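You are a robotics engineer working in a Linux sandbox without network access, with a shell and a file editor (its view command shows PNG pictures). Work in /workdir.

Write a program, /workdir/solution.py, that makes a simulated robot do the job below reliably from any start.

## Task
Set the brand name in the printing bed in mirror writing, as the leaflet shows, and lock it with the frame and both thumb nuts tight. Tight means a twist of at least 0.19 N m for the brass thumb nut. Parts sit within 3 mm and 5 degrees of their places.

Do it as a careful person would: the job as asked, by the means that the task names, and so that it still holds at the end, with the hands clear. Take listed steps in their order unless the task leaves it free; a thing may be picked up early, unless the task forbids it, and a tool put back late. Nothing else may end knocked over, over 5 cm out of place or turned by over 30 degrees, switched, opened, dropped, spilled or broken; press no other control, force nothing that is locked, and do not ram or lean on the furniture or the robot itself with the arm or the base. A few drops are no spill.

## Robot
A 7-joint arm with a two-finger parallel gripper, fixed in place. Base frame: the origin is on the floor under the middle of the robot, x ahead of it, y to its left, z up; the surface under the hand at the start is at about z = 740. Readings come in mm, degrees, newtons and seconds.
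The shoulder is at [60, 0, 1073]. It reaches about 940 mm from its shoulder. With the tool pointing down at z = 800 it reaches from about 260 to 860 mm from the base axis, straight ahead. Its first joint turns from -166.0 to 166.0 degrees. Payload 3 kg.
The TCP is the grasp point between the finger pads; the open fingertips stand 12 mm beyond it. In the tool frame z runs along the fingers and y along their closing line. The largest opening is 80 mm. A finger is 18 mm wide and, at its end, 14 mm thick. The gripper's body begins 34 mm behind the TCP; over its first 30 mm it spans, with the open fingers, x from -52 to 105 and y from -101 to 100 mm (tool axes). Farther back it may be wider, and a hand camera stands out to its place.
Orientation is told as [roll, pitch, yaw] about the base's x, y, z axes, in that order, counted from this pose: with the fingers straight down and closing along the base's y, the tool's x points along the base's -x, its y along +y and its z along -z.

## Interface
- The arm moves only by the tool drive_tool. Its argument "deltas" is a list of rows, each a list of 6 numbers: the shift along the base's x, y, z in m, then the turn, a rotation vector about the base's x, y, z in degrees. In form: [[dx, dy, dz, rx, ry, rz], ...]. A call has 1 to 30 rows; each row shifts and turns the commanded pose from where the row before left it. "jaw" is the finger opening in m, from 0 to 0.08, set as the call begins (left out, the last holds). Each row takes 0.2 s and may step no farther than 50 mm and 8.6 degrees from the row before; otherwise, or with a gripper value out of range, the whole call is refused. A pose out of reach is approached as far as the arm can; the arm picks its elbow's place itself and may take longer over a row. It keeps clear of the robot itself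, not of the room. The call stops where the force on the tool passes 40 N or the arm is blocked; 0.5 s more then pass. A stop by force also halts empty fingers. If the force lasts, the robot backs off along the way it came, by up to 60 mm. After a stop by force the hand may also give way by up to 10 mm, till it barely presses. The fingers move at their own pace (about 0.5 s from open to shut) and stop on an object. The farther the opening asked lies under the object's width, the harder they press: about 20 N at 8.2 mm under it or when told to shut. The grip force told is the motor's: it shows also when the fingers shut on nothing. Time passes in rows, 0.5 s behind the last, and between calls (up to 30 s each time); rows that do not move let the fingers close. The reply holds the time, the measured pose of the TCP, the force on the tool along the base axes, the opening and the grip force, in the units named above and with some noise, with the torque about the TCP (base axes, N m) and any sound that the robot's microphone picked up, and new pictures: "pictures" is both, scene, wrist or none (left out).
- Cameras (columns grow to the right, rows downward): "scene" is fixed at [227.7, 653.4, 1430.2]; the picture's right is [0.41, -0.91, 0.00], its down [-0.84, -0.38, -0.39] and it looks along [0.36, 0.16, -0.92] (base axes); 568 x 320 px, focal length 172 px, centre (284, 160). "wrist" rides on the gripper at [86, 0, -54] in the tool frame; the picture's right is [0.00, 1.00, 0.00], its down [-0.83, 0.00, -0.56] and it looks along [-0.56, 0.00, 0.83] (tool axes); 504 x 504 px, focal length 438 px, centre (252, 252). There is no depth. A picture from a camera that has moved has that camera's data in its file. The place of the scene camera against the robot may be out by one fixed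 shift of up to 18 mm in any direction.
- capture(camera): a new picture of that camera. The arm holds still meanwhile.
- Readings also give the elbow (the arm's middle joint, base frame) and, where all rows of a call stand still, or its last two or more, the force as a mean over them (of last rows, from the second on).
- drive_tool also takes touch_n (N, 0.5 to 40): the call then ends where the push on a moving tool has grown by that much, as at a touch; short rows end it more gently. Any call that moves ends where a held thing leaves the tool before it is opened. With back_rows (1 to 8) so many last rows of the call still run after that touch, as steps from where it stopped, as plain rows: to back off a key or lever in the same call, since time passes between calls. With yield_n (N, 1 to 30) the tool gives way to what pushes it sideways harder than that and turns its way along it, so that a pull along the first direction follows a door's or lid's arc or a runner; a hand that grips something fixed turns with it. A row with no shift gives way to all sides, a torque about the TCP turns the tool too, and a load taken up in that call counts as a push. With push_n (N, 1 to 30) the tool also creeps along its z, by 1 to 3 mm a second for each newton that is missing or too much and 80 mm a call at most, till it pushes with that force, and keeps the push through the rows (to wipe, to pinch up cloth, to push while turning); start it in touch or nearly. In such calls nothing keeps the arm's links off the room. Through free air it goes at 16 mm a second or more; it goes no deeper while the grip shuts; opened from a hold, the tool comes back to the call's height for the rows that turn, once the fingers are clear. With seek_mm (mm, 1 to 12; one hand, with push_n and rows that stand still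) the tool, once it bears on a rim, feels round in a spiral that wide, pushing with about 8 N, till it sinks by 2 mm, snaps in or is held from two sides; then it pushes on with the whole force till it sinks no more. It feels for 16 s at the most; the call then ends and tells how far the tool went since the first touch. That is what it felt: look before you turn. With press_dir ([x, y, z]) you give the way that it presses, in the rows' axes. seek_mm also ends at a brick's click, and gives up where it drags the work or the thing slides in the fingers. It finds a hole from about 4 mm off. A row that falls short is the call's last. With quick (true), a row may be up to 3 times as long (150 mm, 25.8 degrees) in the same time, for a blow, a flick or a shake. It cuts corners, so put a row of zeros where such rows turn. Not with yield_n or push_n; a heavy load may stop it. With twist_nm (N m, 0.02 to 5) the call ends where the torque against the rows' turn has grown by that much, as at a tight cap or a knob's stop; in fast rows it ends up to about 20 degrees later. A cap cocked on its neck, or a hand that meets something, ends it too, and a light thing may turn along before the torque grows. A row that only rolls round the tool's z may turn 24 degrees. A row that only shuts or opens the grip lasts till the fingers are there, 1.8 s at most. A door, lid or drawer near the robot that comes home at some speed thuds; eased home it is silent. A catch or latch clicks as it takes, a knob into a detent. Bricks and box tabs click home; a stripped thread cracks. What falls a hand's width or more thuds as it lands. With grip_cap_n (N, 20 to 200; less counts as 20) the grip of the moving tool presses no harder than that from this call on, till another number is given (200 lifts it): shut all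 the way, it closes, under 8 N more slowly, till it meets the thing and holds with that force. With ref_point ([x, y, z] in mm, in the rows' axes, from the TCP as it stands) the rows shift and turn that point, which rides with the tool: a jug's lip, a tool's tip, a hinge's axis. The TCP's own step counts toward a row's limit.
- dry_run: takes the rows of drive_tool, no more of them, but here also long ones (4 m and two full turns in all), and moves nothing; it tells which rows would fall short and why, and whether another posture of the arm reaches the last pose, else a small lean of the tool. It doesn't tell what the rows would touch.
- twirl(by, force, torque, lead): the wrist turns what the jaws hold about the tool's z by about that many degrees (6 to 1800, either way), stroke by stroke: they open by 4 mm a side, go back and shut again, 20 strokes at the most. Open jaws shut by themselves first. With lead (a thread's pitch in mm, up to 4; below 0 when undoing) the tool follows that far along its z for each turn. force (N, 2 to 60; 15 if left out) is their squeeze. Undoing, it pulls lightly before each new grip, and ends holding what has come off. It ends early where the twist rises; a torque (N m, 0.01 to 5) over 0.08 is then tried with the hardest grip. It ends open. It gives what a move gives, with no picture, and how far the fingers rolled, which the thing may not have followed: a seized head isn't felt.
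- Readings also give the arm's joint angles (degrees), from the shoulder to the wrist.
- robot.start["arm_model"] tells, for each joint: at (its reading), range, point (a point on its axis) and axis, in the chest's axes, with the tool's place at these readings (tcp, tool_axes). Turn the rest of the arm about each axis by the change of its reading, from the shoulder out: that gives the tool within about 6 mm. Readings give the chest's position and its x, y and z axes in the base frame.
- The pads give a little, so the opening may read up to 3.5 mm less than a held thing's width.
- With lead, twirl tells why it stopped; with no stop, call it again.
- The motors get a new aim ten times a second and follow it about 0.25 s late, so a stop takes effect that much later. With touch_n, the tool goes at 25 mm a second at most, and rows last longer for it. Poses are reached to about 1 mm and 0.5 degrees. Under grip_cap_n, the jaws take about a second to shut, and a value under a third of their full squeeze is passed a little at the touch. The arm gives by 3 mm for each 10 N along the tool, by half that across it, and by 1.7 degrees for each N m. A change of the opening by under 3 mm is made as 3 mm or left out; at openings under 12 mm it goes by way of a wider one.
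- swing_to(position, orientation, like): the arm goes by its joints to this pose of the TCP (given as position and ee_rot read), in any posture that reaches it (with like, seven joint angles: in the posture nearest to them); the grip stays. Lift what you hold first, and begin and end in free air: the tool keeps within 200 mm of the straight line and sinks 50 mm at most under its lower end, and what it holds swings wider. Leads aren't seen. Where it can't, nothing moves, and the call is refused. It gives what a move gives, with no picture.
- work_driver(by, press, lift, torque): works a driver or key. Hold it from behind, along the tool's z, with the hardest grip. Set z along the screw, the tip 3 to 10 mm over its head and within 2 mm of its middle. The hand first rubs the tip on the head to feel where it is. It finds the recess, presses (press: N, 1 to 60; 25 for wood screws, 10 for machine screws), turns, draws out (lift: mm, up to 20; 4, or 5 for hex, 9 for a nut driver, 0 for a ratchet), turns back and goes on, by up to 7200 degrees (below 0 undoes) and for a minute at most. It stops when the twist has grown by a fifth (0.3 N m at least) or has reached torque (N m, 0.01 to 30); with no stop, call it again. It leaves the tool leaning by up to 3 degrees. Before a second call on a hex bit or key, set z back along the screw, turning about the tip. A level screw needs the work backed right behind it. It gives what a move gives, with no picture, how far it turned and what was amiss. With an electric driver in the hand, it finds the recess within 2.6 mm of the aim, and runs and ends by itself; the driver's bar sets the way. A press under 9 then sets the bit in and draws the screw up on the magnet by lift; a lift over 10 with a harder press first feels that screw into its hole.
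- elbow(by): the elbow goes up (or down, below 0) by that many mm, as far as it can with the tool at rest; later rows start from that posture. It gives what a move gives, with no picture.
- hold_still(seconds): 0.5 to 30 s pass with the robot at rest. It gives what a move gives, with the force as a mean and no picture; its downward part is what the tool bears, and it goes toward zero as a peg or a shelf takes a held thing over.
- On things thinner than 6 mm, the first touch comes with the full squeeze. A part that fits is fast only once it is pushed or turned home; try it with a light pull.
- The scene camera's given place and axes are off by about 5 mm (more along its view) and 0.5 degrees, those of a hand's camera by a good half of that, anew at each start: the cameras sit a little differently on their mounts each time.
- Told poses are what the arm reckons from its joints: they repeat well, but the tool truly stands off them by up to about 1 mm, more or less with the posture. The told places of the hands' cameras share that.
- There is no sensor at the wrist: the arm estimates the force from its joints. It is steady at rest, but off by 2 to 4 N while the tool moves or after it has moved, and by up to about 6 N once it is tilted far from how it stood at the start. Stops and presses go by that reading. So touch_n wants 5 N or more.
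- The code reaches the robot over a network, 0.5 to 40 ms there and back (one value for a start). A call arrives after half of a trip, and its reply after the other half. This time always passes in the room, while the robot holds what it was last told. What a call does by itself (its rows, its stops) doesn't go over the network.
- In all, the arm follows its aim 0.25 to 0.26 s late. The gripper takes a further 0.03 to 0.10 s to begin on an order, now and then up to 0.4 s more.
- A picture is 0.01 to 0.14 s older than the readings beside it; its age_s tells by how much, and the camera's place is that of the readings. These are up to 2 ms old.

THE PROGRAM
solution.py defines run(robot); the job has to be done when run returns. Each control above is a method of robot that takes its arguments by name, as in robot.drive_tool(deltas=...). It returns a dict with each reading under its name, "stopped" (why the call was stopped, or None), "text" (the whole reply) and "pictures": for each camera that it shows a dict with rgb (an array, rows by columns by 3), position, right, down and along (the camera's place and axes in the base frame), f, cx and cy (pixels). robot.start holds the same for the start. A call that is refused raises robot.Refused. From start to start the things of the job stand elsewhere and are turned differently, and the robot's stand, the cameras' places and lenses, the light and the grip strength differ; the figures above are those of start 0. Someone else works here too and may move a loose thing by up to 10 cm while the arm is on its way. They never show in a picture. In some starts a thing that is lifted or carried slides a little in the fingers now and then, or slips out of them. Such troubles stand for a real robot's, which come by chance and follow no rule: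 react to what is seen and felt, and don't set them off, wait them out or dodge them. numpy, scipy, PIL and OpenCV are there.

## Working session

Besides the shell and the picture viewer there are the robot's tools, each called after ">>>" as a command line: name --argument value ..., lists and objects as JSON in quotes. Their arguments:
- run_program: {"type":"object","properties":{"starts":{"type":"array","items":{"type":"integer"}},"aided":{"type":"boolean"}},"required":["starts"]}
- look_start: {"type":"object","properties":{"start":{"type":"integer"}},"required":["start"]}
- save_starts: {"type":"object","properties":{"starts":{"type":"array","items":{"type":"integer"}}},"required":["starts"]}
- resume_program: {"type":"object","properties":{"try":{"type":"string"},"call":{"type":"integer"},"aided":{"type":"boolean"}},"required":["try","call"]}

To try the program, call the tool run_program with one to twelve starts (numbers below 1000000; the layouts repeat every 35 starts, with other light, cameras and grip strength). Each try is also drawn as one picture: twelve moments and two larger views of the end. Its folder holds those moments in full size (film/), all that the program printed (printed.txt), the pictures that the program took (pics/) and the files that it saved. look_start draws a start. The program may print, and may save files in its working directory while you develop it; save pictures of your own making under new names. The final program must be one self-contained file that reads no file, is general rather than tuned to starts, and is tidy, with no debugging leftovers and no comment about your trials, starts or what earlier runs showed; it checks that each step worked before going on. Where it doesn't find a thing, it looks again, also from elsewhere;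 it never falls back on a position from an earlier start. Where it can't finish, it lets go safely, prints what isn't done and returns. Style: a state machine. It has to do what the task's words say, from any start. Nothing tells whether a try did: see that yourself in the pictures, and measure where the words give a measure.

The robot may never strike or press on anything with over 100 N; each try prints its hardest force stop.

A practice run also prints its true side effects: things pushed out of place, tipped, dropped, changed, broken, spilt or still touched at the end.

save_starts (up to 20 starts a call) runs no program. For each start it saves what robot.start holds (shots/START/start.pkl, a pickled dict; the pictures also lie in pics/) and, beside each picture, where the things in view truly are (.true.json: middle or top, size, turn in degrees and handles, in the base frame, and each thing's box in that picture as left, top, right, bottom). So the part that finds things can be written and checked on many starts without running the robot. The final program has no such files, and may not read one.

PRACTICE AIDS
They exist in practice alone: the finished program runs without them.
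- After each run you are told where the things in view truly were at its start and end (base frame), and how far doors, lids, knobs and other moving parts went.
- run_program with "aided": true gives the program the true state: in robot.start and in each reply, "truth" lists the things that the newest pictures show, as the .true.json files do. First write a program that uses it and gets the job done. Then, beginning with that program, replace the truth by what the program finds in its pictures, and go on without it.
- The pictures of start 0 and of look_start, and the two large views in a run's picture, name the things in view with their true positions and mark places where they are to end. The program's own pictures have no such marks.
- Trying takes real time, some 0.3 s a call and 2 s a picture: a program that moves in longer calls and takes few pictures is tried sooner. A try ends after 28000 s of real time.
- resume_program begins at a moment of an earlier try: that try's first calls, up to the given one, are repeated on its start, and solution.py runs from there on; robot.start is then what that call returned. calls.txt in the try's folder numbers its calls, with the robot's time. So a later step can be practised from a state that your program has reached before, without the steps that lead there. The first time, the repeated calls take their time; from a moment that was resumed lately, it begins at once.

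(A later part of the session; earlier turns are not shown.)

```bash
cd /workdir; wc -l src/*.py; cat build.sh; cat runs/014_start11/say.txt | tail -60
```

```text
  271 src/p1_shapes.py
  205 src/p2_vision.py
  154 src/p3_find.py
  110 src/p4_arm.py
  207 src/p5_scene.py
  343 src/p6_job.py
 1290 total
#!/bin/bash
cd /workdir; cat src/p*.py > main.py
if [ "$1" = clean ]; then cp main.py solution.py; else cat main.py dbg/log.py ${1:+dbg/$1.py} > solution.py; fi
python3 -m py_compile solution.py
[124]     short 0.1
[124] CHECK C t=252
[124] LOCATE O t=252
[125]     grasp (0.0 0.0 27.0 | 0.0 0.0 180.0) (36.0, 0, True) at (263.0 -121.6 -0.1 | 0.0 0.0 -171.7)
[125] PICK O t=257
[130]     held (0.8 0.2 -25.8 | 0.1 0.7 179.8) change (0.4 0.2 0.1 | -0.1 -0.6 -0.2) m0.67 s0.77
[130]     width 35.1 force 39.0 [1.3, 0.1, -0.5]
[130] SET O t=267
[131]     held (0.7 0.2 -25.7 | 0.1 0.8 179.8) change (-0.2 0.0 0.1 | -0.1 -0.1 0.0) m0.63 s0.77
[131]     bed change (0.0 -0.0 0.0 | 0.0 0.0 0.0)
[140]     stop: stopped in row 4: the force on the tool changed by as much as was asked; the commanded pose now lies on the ro [354.7, 505.4, 778.4] [1.3, 0.6, 0.5] 35.1 []
[142]     short 0.1
[142] CHECK O t=285
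[142] LOCATE T t=285
[143]     grasp (-1.0 0.0 27.0 | 0.0 0.0 180.0) (36.0, 0, True) at (-280.7 -139.3 -0.1 | 0.0 0.0 130.3)
[143] PICK T t=288
[148]     held (0.1 0.3 -26.8 | -0.2 1.4 -179.9) change (-0.0 0.2 0.1 | 0.2 -1.3 0.1) m0.70 s0.89
[148]     width 35.1 force 38.7 [0.4, -0.1, -0.4]
[148] SET T t=302
[149]     held (0.0 0.3 -26.8 | -0.2 1.2 -179.9) change (-0.0 0.0 0.0 | 0.0 0.1 0.1) m0.68 s0.91
[149]     bed change (-0.1 -0.5 0.0 | 0.0 0.0 -0.1)
[154]     stop: stopped in row 4: the force on the tool changed by as much as was asked; the commanded pose now lies on the ro [338.1, 522.7, 779.5] [0.8, 0.9, -0.2] 35.1 []
[156]     short 0.1
[156] CHECK T t=315
[156] LOCATE frame t=315
[157]     grasp (-16.0 0.0 13.0 | 0.0 0.0 0.0) (56.0, 4, True) at (-18.6 105.8 13.6 | 0.5 0.1 -174.5)
[157] PICK frame t=319
[162]     held (14.8 0.2 -8.0 | -0.2 0.1 0.1) change (-0.7 0.2 0.9 | -0.2 -0.1 0.1) m0.79 s0.49
[162]     width 55.4 force 39.0 [1.1, 0.9, -2.6]
[162] SET frame t=331
[163]     held (14.8 0.2 -8.2 | -0.6 0.3 0.1) change (0.0 0.1 -0.1 | -0.3 0.1 -0.0) m0.82 s0.49
[166]     stop: stopped in row 7: the force on the tool changed by as much as was asked; the commanded pose now lies on the ro [405.6, 455.1, 774.7] [0.4, -2.0, 0.7] 55.4 []
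[168]     short -0.5
[168] CHECK frame t=339
[168] LOCATE first nut t=339
[169]     grasp (0.0 0.0 14.0 | 0.0 0.0 20.0) (25.0, 0, True) at (301.7 108.6 -0.0 | 0.0 0.0 45.0)
[169] PICK first nut t=343
[174]     held (4.4 0.2 -14.8 | -1.9 5.4 -20.0) change (6.4 0.2 -1.3 | 0.1 5.7 0.0) m0.52 s1.00
[174]     width 23.8 force 39.0 [1.4, -0.4, -1.6]
[174] SET first nut t=353
[175]     held (5.9 0.4 -15.7 | -1.5 4.1 -19.9) change (1.2 0.2 -1.0 | -0.1 -1.3 0.1) m0.54 s1.00
[175]     bed change (-0.3 0.3 0.0 | 0.0 0.0 -0.0)
[181]     stop: stopped in row 4: the force on the tool changed by as much as was asked; the commanded pose now lies on the ro [484.3, 367.4, 791.4] [2.0, -0.1, 0.0] 23.8 []
[181]     short -2.4
[181] TIGHTEN first nut t=362
[182]     twirl {'by': 1800, 'torque': 0.32, 'lead': 1.0} t: 394.2 / position: [482.8, 368.2, 790.1] / ee_rot: [-0.7, -4.2, 84.4] / force: [1.8, 0.8, -1.3] / mean force: [1.8, 0.7, -0.68] / moment: [0.16, 0.33, 0.0] / grip_width: 0.0 / grip_force: 30.5 / joint angles: [16.5, 32.1, 21.7, 125.4, -22.7, 22.6, -28.6] / elbow: [274.1, 95.1, 1300.2] / chest position: [-0.1, -0.2, 1072.9] / chest axes: [[1.0, 0.0, 0.0], [0.0, 1.0, 0.0], [0.0, 0.0, 1.0]] / heard: thud, thud, thud / fingers rolled: 350.0 / strokes: 3 / stopped: the grip shut on nothing
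[184] LOCATE second nut t=396
[185]     grasp (0.0 0.0 14.0 | 0.0 0.0 40.0) (25.0, 0, True) at (35.3 -96.4 0.0 | 0.0 0.0 45.0)
[185] PICK second nut t=399
[190]     held (4.4 0.2 -14.3 | -4.0 4.8 -40.1) change (5.8 0.2 -1.4 | 0.1 6.2 0.1) m0.60 s1.00
[190]     width 24.1 force 38.3 [1.4, -1.0, -1.5]
[190] SET second nut t=409
[191]     held (5.2 0.2 -14.7 | -4.0 4.7 -40.1) change (0.7 -0.0 -0.4 | -0.1 -0.1 0.0) m0.65 s1.00
[191]     bed change (0.3 0.1 0.0 | 0.0 0.0 -0.0)
[195]     stop: stopped in row 4: the force on the tool changed by as much as was asked; the commanded pose now lies on the ro [305.7, 551.8, 791.1] [0.4, -1.2, -0.9] 24.1 []
[195]     short -1.6
[195] TIGHTEN second nut t=417
[196]     twirl {'by': 1800, 'torque': 0.32, 'lead': 1.0} t: 439.0 / position: [304.3, 552.5, 788.6] / ee_rot: [1.1, -5.7, 104.7] / force: [0.8, 0.0, -1.1] / mean force: [0.51, -0.04, -1.08] / moment: [0.19, 0.14, 0.13] / grip_width: 5.2 / grip_force: 20.3 / joint angles: [44.2, 36.8, 20.3, 116.5, -16.6, 26.0, -29.6] / elbow: [219.9, 195.9, 1280.0] / chest position: [-0.1, -0.2, 1072.9] / chest axes: [[1.0, 0.0, 0.0], [0.0, 1.0, 0.0], [0.0, 0.0, 1.0]] / fingers rolled: 190.0 / strokes: 2 / stopped: the grip shut on nothing
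[198] INSPECT second nut t=441
[199] WITHDRAW second nut t=445
```

```bash
cd /workdir; cat src/p1_shapes.py src/p4_arm.py
```

```text
"""Sets the brand name in the printing bed in mirror writing and locks it with frame and nuts.

Lengths are in mm, angles in degrees, and a pose is a 4 x 4 matrix in the base frame.

The hand frame lies in the TCP. Its z points from the fingers up to the wrist, its y along the
closing line and its x away from the wrist camera. The frame of a part lies in the middle of its
underside. The bed's y points away from its yellow strip, and a letter's y to the letter's head.
"""
import enum
import itertools
from collections import Counter, namedtuple

import cv2
import numpy as np
from numpy.linalg import inv, norm
from scipy.spatial.transform import Rotation


# ---------------------------------------------------------------------------------------------
# Geometry
# ---------------------------------------------------------------------------------------------

def pose(x=0.0, y=0.0, z=0.0, yaw=0.0, pitch=0.0, roll=0.0):
    matrix = np.eye(4)
    matrix[:3, :3] = Rotation.from_euler("xyz", [roll, pitch, yaw], degrees=True).as_matrix()
    matrix[:3, 3] = x, y, z
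    return matrix


def nudge(step):
    """The pose of a small shift (three numbers) and turn (three more)."""
    matrix = np.eye(4)
    matrix[:3, :3] = Rotation.from_rotvec(step[3:6], degrees=True).as_matrix()
    matrix[:3, 3] = step[:3]
    return matrix


def apply(matrix, points):
    return np.asarray(points, float) @ matrix[:3, :3].T + matrix[:3, 3]


def raised(matrix, by):
    return pose(z=by) @ matrix


def wrap(angle):
    return (angle + 180.0) % 360.0 - 180.0


def yaw_of(matrix):
    return np.degrees(np.arctan2(matrix[1, 0], matrix[0, 0]))


def tilt_of(matrix):
    return np.degrees(np.arccos(np.clip(matrix[2, 2], -1.0, 1.0)))


def turn_between(first, second):
    return Rotation.from_matrix(second[:3, :3] @ first[:3, :3].T).as_rotvec(degrees=True)


def step_between(first, second):
    """The nudge that takes the first pose to the second, in the first one's axes."""
    change = inv(first) @ second
    return np.r_[change[:3, 3], turn_between(np.eye(4), change)]


def apart(first, second):
    """The level distance between two poses."""
    return norm(first[:2, 3] - second[:2, 3])


def rectangle(half_x, half_y, x=0.0, y=0.0):
    return [(x - half_x, y - half_y), (x + half_x, y - half_y),
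            (x + half_x, y + half_y), (x - half_x, y + half_y)]


def arc(x, y, radius, first, last, count):
    angles = np.radians(np.linspace(first, last, count))
    return list(zip(x + radius * np.cos(angles), y + radius * np.sin(angles)))


def circle(radius, x=0.0, count=24):
    return arc(x, 0.0, radius, 0, 360, count + 1)[:-1]


def mirrored(right_half):
    return right_half + [(-x, y) for x, y in reversed(right_half) if x]


def box(half_x, half_y, bottom, top, x=0.0, y=0.0):
    return np.array([(x - half_x, y - half_y, bottom), (x + half_x, y + half_y, top)])


def corners(boxes):
    return np.array([corner for low_high in boxes for corner in itertools.product(*low_high.T)])


def hidden_by(boxes, points, eye):
    """Which points the boxes hide from the eye."""
    hidden = np.zeros(len(points), bool)
    rays = eye - points + 1e-9
    for low, high in boxes:
        ends = np.stack([low + 0.1 - points, high - 0.1 - points]) / rays
        enter, leave = ends.min(0).max(1), ends.max(0).min(1)
        hidden |= (enter < leave) & (leave > 0)
    return hidden


# ---------------------------------------------------------------------------------------------
# The parts of the kit
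# ---------------------------------------------------------------------------------------------

BRAND = "MARLICOT"              # in the leaflet's order, from the bed's +x end on
SYMMETRIC = "IO"                # these read the same when turned half round
WIDTH = dict(M=30.0, A=25.8, R=22.9, L=20.0, I=12.6, C=21.9, O=24.4, T=21.0)
FOOT_LENGTH, FOOT_TOP = 44.0, 10.5
BODY_LENGTH, BODY_TOP, GLYPH_TOP = 36.0, 29.2, 32.0

BED_LENGTH, BED_WIDTH, BED_UNDERSIDE, BED_TOP = 304.0, 72.0, 2.5, 22.0
POCKET_LENGTH, POCKET_WIDTH, POCKET_FLOOR = 182.4, 45.6, 12.0
STRIP_LENGTH, STRIP_WIDTH = 80.0, 6.0
STUD_X, STUD_TOP, THREAD_PITCH = 130.0, 38.0, 1.0

FRAME_LENGTH, FRAME_WIDTH, FRAME_THICKNESS = 292.0, 56.0, 5.0
WINDOW_LENGTH, WINDOW_WIDTH, HOLE_RADIUS = 184.4, 38.6, 3.7
FRAME_SEAT = POCKET_FLOOR + FOOT_TOP

NUT_RADIUS, NUT_HEIGHT = 12.5, 14.0
NUT_SEAT = FRAME_SEAT + FRAME_THICKNESS

LEAFLET_WIDTH, LEAFLET_LENGTH, LEAFLET_LEAN, LEAFLET_DEPTH = 420.0, 301.0, 30.0, 195.0

# The mirrored letters as seen from above; outlines run anticlockwise and holes clockwise.
GLYPHS = dict(
    M=[mirrored([(0.85, -10.4), (8.5, 4.4), (8.5, -14), (13.05, -14), (13.05, 14), (8.25, 14),
                 (0, -1.9)])],
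    A=[mirrored([(4.7, -8.3), (6.3, -14), (10.9, -14), (3.7, 14)]),
       [(0, 9.6), (3.55, -3.7), (-3.55, -3.7)]],
    R=[[(4.85, -14), (9.5, -14), (9.5, 14)] + arc(-0.9, 5.5, 8.55, 90, 250, 9)
       + [(-9.3, -14), (-4.3, -14), (1.4, -3.05), (4.85, -3.05)],
       [(4.85, 9.4), (4.85, 1.6)] + arc(-0.9, 5.5, 3.9, 270, 90, 7)],
    L=[[(-8, -14), (8, -14), (8, 14), (3.4, 14), (3.4, -9.4), (-8, -9.4)]],
    I=[rectangle(2.3, 14)],
    C=[arc(-0.15, -4.9, 9.05, -164, 0, 10) + arc(-0.15, 4.9, 9.05, 0, 164, 10)
       + arc(-0.15, 4.9, 4.4, 164, 0, 8) + arc(-0.15, -4.9, 4.4, 0, -164, 8)],
    O=[arc(0, 3.8, 10.2, 0, 180, 11) + arc(0, -3.8, 10.2, 180, 360, 11),
       arc(0, -3.8, 5.6, 360, 180, 9) + arc(0, 3.8, 5.6, 180, 0, 9)],
    T=[mirrored([(2.3, -14), (2.3, 9.4), (8.5, 9.4), (8.5, 14)])],
)

# The step in colour that is met on crossing an edge outward.
ANY = np.zeros(3)
BRIGHTER = np.array([1.0, 1.0, 1.0]) / np.sqrt(3)
LESS_RED = np.array([-1.0, 2.0, -1.0]) / np.sqrt(6)
LESS_YELLOW = np.array([-1.0, -1.0, 2.0]) / np.sqrt(6)
LESS_WARM = np.array([-1.0, 0.0, 1.0]) / np.sqrt(2)


class Prism:
    """An upright prism, told by the edges that a camera sees of it.

    The colour steps are those of its top edge where the wall under it is hidden (rim) or seen
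    (crease), of the lower edge of a seen wall (base) and of its upright outline (side). An edge
    with the step None is not used.
    """

    def __init__(self, outline, bottom, top, spacing, rim=None, crease=None, base=None, side=None):
        self.outline = np.array(outline, float)
        self.bottom, self.top, self.spacing = bottom, top, spacing
        self.rim, self.crease, self.base, self.side = rim, crease, base, side
        runs = np.roll(self.outline, -1, 0) - self.outline
        lengths = norm(runs, axis=1)
        self.normals = np.c_[runs[:, 1], -runs[:, 0]] / lengths[:, None]
        counts = np.maximum(1, (lengths / spacing).astype(int))
        self.wall = np.repeat(np.arange(len(runs)), counts)
        shares = np.concatenate([(np.arange(count) + 0.5) / count for count in counts])
        self.points = self.outline[self.wall] + runs[self.wall] * shares[:, None]

    def edges(self, eye):
        """Rows of point, direction and colour step; outward is to the direction's right."""
        offset = ((eye[:2] - self.outline) * self.normals).sum(1)
        normals = self.normals[self.wall]
        directions = np.c_[-normals[:, 1], normals[:, 0], np.zeros(len(normals))]
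        seen = offset[self.wall] > 0
        reach = norm(np.c_[self.points, np.full(len(seen), self.top)] - eye, axis=1)
        plain = offset[self.wall] * (self.top - self.bottom) / reach ** 2 > 0.006
        rows = [np.empty((0, 9))]
        for step, chosen, z in ((self.rim, ~seen, self.top), (self.crease, plain, self.top),
                                (self.base, seen if self.crease is None else plain, self.bottom)):
            if step is not None:
                rows.append(np.c_[self.points, np.full(len(seen), z), directions,
                                  np.tile(step, (len(seen), 1))][chosen])
        if self.side is not None:
            heights = np.arange(self.bottom + 1.0, self.top - 0.5, self.spacing)
            for corner, before, after in zip(self.outline, np.roll(offset, 1) > 0, offset > 0):
                if before != after:
                    rows.append([[*corner, z, 0, 0, 1 if before else -1, *self.side]
                                 for z in heights])
        return np.vstack(rows)


class Shape:
    """Prisms that give a thing's edges, and boxes that give its bulk."""

    def __init__(self, prisms, boxes, screens=()):
        self.prisms, self.boxes, self.screens = prisms, boxes, screens

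    def edges(self, eye):
        rows = np.vstack([prism.edges(eye) for prism in self.prisms])
        return rows[~hidden_by(self.screens, rows[:, :3], eye)]


def glyph_prisms(letter):
    return [Prism(loop, BODY_TOP, GLYPH_TOP, 0.7, rim=LESS_RED, base=LESS_RED)
            for loop in GLYPHS[letter]]


def block_shape(letter):
    half = WIDTH[letter] / 2
    wood = dict(spacing=1.0, rim=LESS_WARM, side=LESS_WARM)
    foot, body = box(half, FOOT_LENGTH / 2, 0, FOOT_TOP), box(half, BODY_LENGTH / 2, 0, BODY_TOP)
    return Shape([Prism(rectangle(half, FOOT_LENGTH / 2), 0, FOOT_TOP, base=LESS_WARM, **wood),
                  Prism(rectangle(half, BODY_LENGTH / 2), FOOT_TOP, BODY_TOP, **wood),
                  *glyph_prisms(letter)],
                 [foot, box(half, BODY_LENGTH / 2, 0, GLYPH_TOP)], [foot, body])


def bed_shape(screens=()):
    half_x, half_y = BED_LENGTH / 2, BED_WIDTH / 2
    pocket = rectangle(POCKET_LENGTH / 2, POCKET_WIDTH / 2)[::-1]
    strip = rectangle(STRIP_LENGTH / 2, STRIP_WIDTH / 2, y=STRIP_WIDTH / 2 - half_y)
    rail = (BED_WIDTH - POCKET_WIDTH) / 4
    end = (BED_LENGTH - POCKET_LENGTH) / 4
    walls = [box(half_x, rail, 0, BED_TOP, y=side * (half_y - rail)) for side in (-1, 1)]
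    walls += [box(end, half_y, 0, BED_TOP, x=side * (half_x - end)) for side in (-1, 1)]
    studs = [box(4, 4, 0, STUD_TOP, x=side * STUD_X) for side in (-1, 1)]
    return Shape([Prism(rectangle(half_x, half_y), BED_UNDERSIDE, BED_TOP, 2.5,
                        rim=BRIGHTER, crease=-BRIGHTER),
                  Prism(pocket, POCKET_FLOOR, BED_TOP, 2.5, crease=-BRIGHTER, base=BRIGHTER),
                  Prism(strip, BED_TOP, BED_TOP, 1.5, rim=LESS_YELLOW, base=LESS_YELLOW)],
                 [box(half_x, half_y, 0, BED_TOP), *studs], [*walls, *screens])


def frame_shape():
    half_x, half_y = FRAME_LENGTH / 2, FRAME_WIDTH / 2
    window = rectangle(WINDOW_LENGTH / 2, WINDOW_WIDTH / 2)[::-1]
    holes = [circle(HOLE_RADIUS, side * STUD_X, 16)[::-1] for side in (-1, 1)]
    return Shape([Prism(loop, 0, FRAME_THICKNESS, 2.0, rim=ANY, crease=ANY, base=ANY)
                  for loop in (rectangle(half_x, half_y), window)]
                 + [Prism(loop, 0, FRAME_THICKNESS, 0.7, rim=-BRIGHTER) for loop in holes],
                 [box(half_x, half_y, 0, FRAME_THICKNESS)])


def leaflet_shape():
    """The printed sheet, in a frame whose y runs up the sheet from its lower edge."""
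    sheet = rectangle(LEAFLET_WIDTH / 2, LEAFLET_LENGTH / 2, y=LEAFLET_LENGTH / 2)
    return Shape([Prism(sheet, 0, 0, 5.0, rim=-BRIGHTER, base=-BRIGHTER)],
                 [box(LEAFLET_WIDTH / 2, LEAFLET_LENGTH / 2, -3, 0, y=LEAFLET_LENGTH / 2)])


NUTS = ("first nut", "second nut")
BED, LEAFLET = bed_shape(), leaflet_shape()
NUT = Shape([Prism(circle(NUT_RADIUS, count=36), 0, NUT_HEIGHT, 1.0,
                   rim=ANY, crease=ANY, base=LESS_WARM, side=LESS_WARM)],
            [box(NUT_RADIUS, NUT_RADIUS, 0, NUT_HEIGHT)])
SHAPES = {**{letter: block_shape(letter) for letter in BRAND}, "frame": frame_shape(),
          **{nut: NUT for nut in NUTS}}
FACES = {letter: Shape(glyph_prisms(letter), []) for letter in BRAND}


# ---------------------------------------------------------------------------------------------
# The arm
# ---------------------------------------------------------------------------------------------

class Arm:
    """Drives the hand through poses, and keeps track of the pose that was commanded last."""

    ROWS_PER_CALL = 30

    def __init__(self, robot):
        self.robot = robot
        self.reading = robot.start
        self.aim = self.hand
        model = robot.start["arm_model"]
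        joints, tcp = np.array(model["point"]), np.array(model["tcp"])
        self.shoulder = joints[1] + robot.start["chest position"]
        self.span = norm(joints[3] - joints[1]) + norm(joints[5] - joints[3])
        self.tool_length = abs((tcp - joints[5]) @ model["axis"][6])
        self.wrist_offset = np.sqrt(norm(tcp - joints[5]) ** 2 - self.tool_length ** 2)
        self.roll_middle, self.roll_range = np.mean(model["range"][6]), np.ptp(model["range"][6])

    @property
    def hand(self):
        return hand_pose(self.reading)

    @property
    def opening(self):
        return self.reading["grip_width"]

    def bearing(self, point):
        return np.degrees(np.arctan2(point[1] - self.shoulder[1], point[0] - self.shoulder[0]))

    def spare_reach(self, hand):
        """How much farther the arm could stretch at this pose."""
        x, y, z = apply(inv(hand), self.shoulder)
        return self.span - np.hypot(np.hypot(x, y) - self.wrist_offset, z - self.tool_length)

    def spare_roll(self, hand):
        """How much farther the last joint could turn at this pose, with the elbow up."""
        x, y, _ = -apply(inv(hand), self.shoulder)
        return self.roll_range / 2 - abs(wrap(np.degrees(np.arctan2(y, x)) - self.roll_middle))

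    def reaches(self, hand, spare_reach=3.0, spare_roll=12.0):
        return self.spare_reach(hand) > spare_reach and self.spare_roll(hand) > spare_roll

    def line(self, start, goal, step=40.0, turn_step=7.5):
        """Poses from start to goal, turning the way round that the last joint allows."""
        yaws, leans = [], []
        for end in (start, goal):
            middle = self.bearing(end[:3, 3]) - self.roll_middle
            yaws.append(middle + wrap(yaw_of(end) - middle))
            leans.append(pose(yaw=-yaws[-1]) @ end)
        shift, turn, lean = goal[:3, 3] - start[:3, 3], yaws[1] - yaws[0], turn_between(*leans)
        count = int(max(norm(shift) / step, np.hypot(turn, norm(lean)) / turn_step)) + 1
        poses = []
        for share in np.arange(1, count + 1) / count:
            here = pose(yaw=yaws[0] + share * turn) @ nudge([0, 0, 0, *(share * lean)]) @ leans[0]
            here[:3, 3] = start[:3, 3] + share * shift
            poses.append(here)
        return poses

    def follow(self, poses, picture=False, **options):
        """Drives through the poses; gives whether the hand got to the last one unstopped."""
        poses = list(poses)
        if picture:
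            poses += poses[-1:]
        while poses:
            batch, poses = poses[:self.ROWS_PER_CALL], poses[self.ROWS_PER_CALL:]
            way = [self.aim] + batch
            rows = [[*((second[:3, 3] - first[:3, 3]) / 1000), *turn_between(first, second)]
                    for first, second in zip(way, batch)]
            if picture and not poses:
                options["pictures"] = "wrist"
            self.reading = self.robot.drive_tool(deltas=np.array(rows).tolist(), **options)
            miss = step_between(batch[-1], self.hand)
            if self.reading["stopped"] or norm(miss[:3]) > 4.0 or norm(miss[3:]) > 2.5:
                self.aim = self.hand
                return False
            self.aim = batch[-1]
        # The joints stick a little, so the aim is reckoned halfway to where the hand is.
        self.aim = self.aim @ nudge(miss / 2)
        return True

    def move(self, goal, step=40.0, **options):
        return self.follow(self.line(self.aim, goal, step), **options)

    def settle(self, goal, point):
        """Corrects the hand's pose until this point of the hand frame is level with its goal."""
        for _ in range(8):
            self.move(goal)
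            if (norm((apply(self.hand, point) - apply(goal, point))[:2]) < 0.3
                    and abs(turn_between(self.hand, goal)[2]) < 0.3):
                break

    def feel(self, goal, force=7.0):
        """Moves slowly toward the goal; gives whether something was touched on the way."""
        return not self.move(goal, step=4.0, touch_n=force)

    def jiggle(self, sway, force):
        """Presses down lightly while the hand sways by this much in x, y and yaw."""
        turns = np.radians(np.arange(0, 721, 45))
        middle = self.aim
        self.follow([middle @ pose(sway[0] * np.sin(turn / 2), sway[1] * np.sin(turn), 0,
                                   sway[2] * np.sin(1.5 * turn)) for turn in turns], push_n=force)
        self.aim = raised(middle, self.hand[2, 3] - middle[2, 3])

    def set_jaw(self, opening, **options):
        self.follow([self.aim], jaw=opening / 1000, **options)
```

```bash
cd /workdir; cat src/p6_job.py
```

```text
# ---------------------------------------------------------------------------------------------
# The job
# ---------------------------------------------------------------------------------------------

TABLE_HEIGHT = 740.0            # roughly; it is felt once the bed is found
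FULL_OPENING = 80.0
TIGHT, TIGHTEN_TO = 0.19, 0.32  # N m
STEPS = (*BRAND, "frame", *NUTS)
TRIES_PER_STEP = 10


class State(enum.Enum):
    FIND_BED = enum.auto()
    FIND_LEAFLET = enum.auto()
    CALIBRATE = enum.auto()
    SURVEY = enum.auto()
    CHOOSE = enum.auto()
    LOCATE = enum.auto()
    PICK = enum.auto()
    SHIFT = enum.auto()
    SET = enum.auto()
    CHECK = enum.auto()
    TIGHTEN = enum.auto()
    RECOVER = enum.auto()
    INSPECT = enum.auto()
    GIVE_UP = enum.auto()
    WITHDRAW = enum.auto()
    DONE = enum.auto()


class Setback(Exception):
    """A step didn't go as planned; it may be tried again."""


class Job:
    """The state machine. Each state is the method of its name, which gives the next state."""

    def __init__(self, robot):
        self.robot = robot
        self.arm = Arm(robot)
        self.camera = Camera(robot.start)
        self.scene = Scene(TABLE_HEIGHT)
        self.planner = Planner(self.arm, self.scene)
        self.part = None            # the name of the part being worked on
        self.grasp = None
        self.held = None            # its pose in the hand frame, while it is held
        self.tries = Counter()
        self.tight = set()
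        self.trouble = None

    def run(self, state=State.FIND_BED):
        while state is not State.DONE:
            try:
                state = getattr(self, state.name.lower())()
            except (Setback, self.robot.Refused) as setback:
                self.trouble = str(setback)
                state = State.DONE if state in (State.GIVE_UP, State.WITHDRAW) else State.RECOVER

    # Moving and looking

    def view(self):
        held = None if self.held is None else apply(self.held, corners(SHAPES[self.part].boxes))
        return View(self.arm.reading, self.camera, held)

    def travel(self, goal, **options):
        load = [] if self.held is None else [(SHAPES[self.part], self.held)]
        way = self.planner.way(goal, self.arm.opening, load)
        if way is None:
            raise Setback("there is no clear way for the hand")
        if not self.arm.follow(way, **options):
            raise Setback("the arm was stopped on its way")

    def look_at(self, target, distance, yaws, pitches=(20, 10, 0, -10, -20, -30)):
        """A view of the target from the first of these attitudes that has room, or None."""
        points = np.vstack([self.scene.known_points(), self.scene.clutter])
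        for pitch, yaw in itertools.product(pitches, yaws):
            hand = pose(yaw=yaw, pitch=pitch)
            hand[:3, 3] = target - apply(hand @ self.camera.mount, [0, -0.05 * distance, distance])
            if (self.arm.reaches(hand, 10, 20) and self.scene.room(hand, points) > 25
                    and gap(finger_boxes(FULL_OPENING), hand, points) > 25
                    and norm(hand[:2, 3] - self.arm.shoulder[:2]) > 240):
                self.travel(hand, picture=True, jaw=FULL_OPENING / 1000)
                return self.view()
        return None

    def observe(self, views):
        """Notes the loose parts that the views show; gives their names."""
        scene, fits = self.scene, {}
        blocks = [found for view in views for found in find_blocks(view, scene.table)]
        for letter, found in sorted(blocks, key=lambda each: each[1].matched):
            if letter not in scene.seated and found.matched > 0.65:
                fits[letter] = found.pose
        nuts = [found for view in views for found in find_nuts(view, scene.table)]
        for found in sorted(nuts, key=lambda each: -each.matched):
            free = [nut for nut in NUTS if nut not in scene.seated and nut not in fits]
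            taken = [fits.get(nut) for nut in NUTS if nut in fits]
            taken += [scene.bed @ scene.seated[nut] for nut in NUTS if nut in scene.seated]
            if free and all(apart(found.pose, other) > 20 for other in taken):
                fits[min(free, key=lambda nut: apart(scene.loose[nut], found.pose)
                         if nut in scene.loose else 20)] = found.pose
        if "frame" not in scene.seated and (self.part == "frame" or "frame" not in scene.loose):
            found = None
            if "frame" in scene.loose:
                found = fit(views, SHAPES["frame"], scene.loose["frame"], (3, 3, 3, 3, 1, 1))
            if found is None or found.matched < 0.6:
                found = find_frame(views, scene.table)
            if found is not None and found.matched > 0.6 and found.shown > 0.4:
                fits["frame"] = found.pose
        scene.loose.update(fits)
        for view in views:
            scene.carve(view)
        return set(fits)

    def refit_bed(self, view):
        screens = [np.sort(apply(place, part), axis=0) for name, place in self.scene.seated.items()
                   for part in SHAPES[name].boxes]
        found = fit([view], bed_shape(screens), self.scene.bed, (1.5, 1.5, 0.1, 0, 0, 0.2))
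        if found.matched < 0.4:
            raise Setback("the bed isn't where it was")
        return found.pose

    def refit_held(self, view):
        """Sees how the part lies in the fingers, where it may have slid or swung."""
        shape, spread = SHAPES[self.part], (3, 0.5, 3, 1, 5, 1)
        found = fit_held(view, shape, self.held, spread)
        if found.matched < 0.65:
            guesses = [pose(x, 0, z, 0, pitch) @ self.held for x, z, pitch
                       in itertools.product((-5, 0, 5), (0, -5, -10), (-20, -10, 0, 10, 20))]
            found = max((fit_held(view, shape, guess, spread) for guess in guesses),
                        key=lambda each: each.matched)
        if found.matched < 0.4:
            raise Setback("the part isn't seen in the hand")
        self.held = found.pose

    def holds(self):
        return -5.0 < self.arm.opening - self.grasp.width < 2.5

    def let_go(self):
        """Opens the fingers and draws them out."""
        self.held = None
        self.arm.set_jaw(min(FULL_OPENING, self.grasp.width + JAW_PLAY))
        self.arm.move(self.arm.aim @ pose(z=HOVER), picture=True)

    # States

    def find_bed(self):
        """Looks round from high up, to both sides of where the hand began."""
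        self.arm.move(raised(self.arm.aim, max(0.0, self.scene.table + 350 - self.arm.aim[2, 3])))
        first = self.arm.bearing(self.arm.aim[:3, 3])
        for radius, turn in itertools.product((560, 720, 420), (0, 35, -35, 70, -70)):
            target = self.arm.shoulder * [1, 1, 0] + apply(pose(yaw=first + turn),
                                                           [radius, 0, self.scene.table])
            view = self.look_at(target, 470, [first + turn], (10, 0, -10))
            self.scene.bed = view and find_bed(view, self.scene.table)
            if self.scene.bed is not None:
                return State.FIND_LEAFLET
        self.trouble = "the printing bed wasn't found"
        return State.GIVE_UP

    def find_leaflet(self):
        bed = self.scene.bed
        for x in (0, 120, -120):
            view = self.look_at(apply(bed, [x, 260, 80]), 520, [yaw_of(bed) + 90], (-10, -20))
            self.scene.leaflet = view and find_leaflet(view, bed)
            if self.scene.leaflet is not None:
                break
        return State.CALIBRATE

    def calibrate(self):
        """Finds the camera's mount from views of the bed, and feels the bed's height."""
        scene, arm = self.scene, self.arm
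        views = [self.look_at(apply(scene.bed, [0, 0, BED_TOP]), 330, [yaw_of(scene.bed) + turn],
                              (10, 0, -10)) for turn in (20, 100, 180)]
        views = [view for view in views if view]
        scene.bed = calibrate(views, scene.bed, 4.0).pose
        on_top = scene.bed @ pose(POCKET_LENGTH / 2 + 16, 0, BED_TOP + FINGER_TIP, 180)
        self.travel(raised(on_top, 45), jaw=0.0)
        arm.feel(raised(on_top, 15))
        if not arm.feel(raised(on_top, -15), 5.0):
            raise Setback("the bed's top wasn't felt")
        scene.table = scene.bed[2, 3] = arm.hand[2, 3] - FINGER_TIP - BED_TOP
        for x in (60, -100):
            self.travel(scene.bed @ pose(x, 0, 100, 180), picture=True)
            arm.set_jaw(FULL_OPENING, picture=True)
            views.append(self.view())
        found = calibrate(views, scene.bed, 0.0)
        if found.matched < 0.5:
            raise Setback("the views of the bed don't agree")
        scene.bed = found.pose
        return State.SURVEY

    def survey(self):
        """Looks over the table round the bed, along two rows and from two sides."""
        views = []
        for y, xs, turn in ((110, range(300, -501, -160), 155), (-70, range(-500, 301, 160), 0)):
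            for x in xs:
                target = apply(self.scene.bed, [x, y, 15])
                views.append(self.look_at(target, 400, [self.arm.bearing(target) + turn]))
        self.observe([view for view in views if view])
        return State.CHOOSE

    def choose(self):
        """Takes up the first step that isn't done."""
        for name in STEPS:
            if name not in self.scene.seated or name in NUTS and name not in self.tight:
                self.part = name
                self.tries[name] += 1
                if self.tries[name] > TRIES_PER_STEP:
                    return State.GIVE_UP
                return State.TIGHTEN if name in self.scene.seated else State.LOCATE
        return State.INSPECT

    def locate(self):
        """Looks at the part, from further sides where it isn't seen or is hard to get at."""
        name, scene, ranked = self.part, self.scene, []
        self.trouble = f"the part '{name}' wasn't found"
        if name not in scene.loose:
            return State.SURVEY
        seen = False
        for turn in (0, 155, 80, -70):
            target = scene.loose[name][:3, 3] + [0, 0, 15]
            view = self.look_at(target, 380 if name == "frame" or turn and not seen else 280,
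                                [self.arm.bearing(target) + turn], (10, 20, 0, -10, -20))
            seen |= view is not None and name in self.observe([view])
            ranked = self.planner.ranked_grasps(name, scene.loose[name]) if seen else []
            if ranked and ranked[0][0] < 12:
                break
        if not seen:
            del scene.loose[name]
            return State.SURVEY
        if not ranked:
            self.trouble = f"the part '{name}' can't be reached"
            return State.CHOOSE
        self.grasp = ranked[0][1]
        return State.PICK

    def pick(self):
        name, scene, arm, grasp = self.part, self.scene, self.arm, self.grasp
        place = scene.loose[name]
        self.travel(place @ grasp.hand @ pose(z=HOVER), picture=True,
                    jaw=(grasp.width + JAW_PLAY) / 1000)
        view = self.view()
        spread = {"frame": (2, 2, 1, 1, 0.3, 0.5), **dict.fromkeys(NUTS, (2, 2, 0.1, 0, 0, 0))}
        found = fit([view], SHAPES[name], place, spread.get(name, (2, 2, 0.1, 0, 0, 2)))
        if found.matched < 0.5:
            raise Setback(f"the part '{name}' isn't where it was")
        scene.loose[name] = found.pose
        hand = found.pose @ grasp.hand
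        arm.move(hand @ pose(z=HOVER - 10))
        arm.feel(hand @ pose(z=-grasp.sink), 7.0)
        if step_between(hand, arm.hand)[2] > 2.5:
            raise Setback(f"the hand met something over the part '{name}'")
        arm.set_jaw(0.0)
        x, _, z, _, pitch, _ = step_between(arm.hand, hand)
        self.held = pose(x, 0, z, 0, pitch) @ inv(grasp.hand)
        if not self.holds():
            raise Setback(f"the part '{name}' wasn't gripped")
        del scene.loose[name]
        if not arm.move(raised(arm.aim, CARRY_HEIGHT + 5), step=15.0, picture=True):
            raise Setback(f"the part '{name}' wasn't lifted")
        self.refit_held(self.view())
        return State.SET if grasp.sets else State.SHIFT

    def shift(self):
        """Puts the part down where it can be taken with a grasp that sets it."""
        name, arm = self.part, self.arm
        place = self.planner.free_place(name, self.held, self.grasp.width + JAW_PLAY)
        if place is None:
            raise Setback(f"there is no free place for the part '{name}'")
        self.travel(raised(place, CARRY_HEIGHT + 5) @ inv(self.held), picture=True)
        self.refit_held(self.view())
        arm.feel(raised(place, -4) @ inv(self.held), 7.0)
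        self.scene.loose[name] = place
        self.let_go()
        return State.CHOOSE

    def set(self):
        name, scene, arm = self.part, self.scene, self.arm
        seat = self.planner.seat_for(name, self.held)
        if seat is None:
            return State.SHIFT
        aside = pose(x=-3.0) if name in BRAND[1:] else pose()
        over = CARRY_HEIGHT + 2 - seat[2, 3]
        self.travel(raised(scene.bed @ aside @ seat, over) @ inv(self.held), picture=True)
        view = self.view()
        self.refit_held(view)
        bed = scene.bed if name == "frame" else self.refit_bed(view)
        hand = bed @ seat @ inv(self.held)
        if name in BRAND:
            mouth, home, sway = BED_TOP, POCKET_FLOOR, (0.3, 1.2, 1.0)
        elif name in NUTS:
            mouth, home, sway = STUD_TOP + 1, STUD_TOP, (1.0, 1.0, 0.0)
        else:
            mouth, home, sway = POCKET_FLOOR + GLYPH_TOP, FRAME_SEAT + 4, (1.0, 1.2, 0.6)
        mouth += 2 - seat[2, 3]
        arm.feel(raised(bed @ aside @ seat, mouth) @ inv(self.held))
        arm.settle(raised(hand, mouth), self.held[:3, 3])
        for _ in range(3):
            arm.feel(raised(arm.aim, hand[2, 3] - 3 - arm.aim[2, 3]))
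            self.short = (arm.hand @ self.held)[2, 3] - scene.table - home
            if self.short < 1.5:
                break
            arm.jiggle(sway, 6.0)
        scene.seated[name] = seat
        if name in NUTS:
            return State.TIGHTEN
        self.let_go()
        return State.CHECK

    def check(self):
        return State.CHOOSE

    def tighten(self):
        for _ in range(4):
            self.arm.reading = self.robot.twirl(by=1800, torque=TIGHTEN_TO, lead=THREAD_PITCH)
            self.arm.aim = self.arm.hand
            if self.arm.reading["stopped"]:
                break
        self.tight.add(self.part)
        self.let_go()
        return State.CHOOSE

    def recover(self):
        if self.held is not None and self.holds():
            return State.GIVE_UP
        self.held = None
        self.arm.move(self.arm.aim @ pose(z=HOVER), step=10.0)
        return State.CHOOSE

    def inspect(self):
        self.look_at(apply(self.scene.bed, [0, 0, BED_TOP]), 330, [yaw_of(self.scene.bed) + 90])
        return State.WITHDRAW

    def give_up(self):
        print(f"Not done: {self.trouble}")
        return State.WITHDRAW

    def withdraw(self):
        return State.DONE


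def run(robot):
    Job(robot).run()
```

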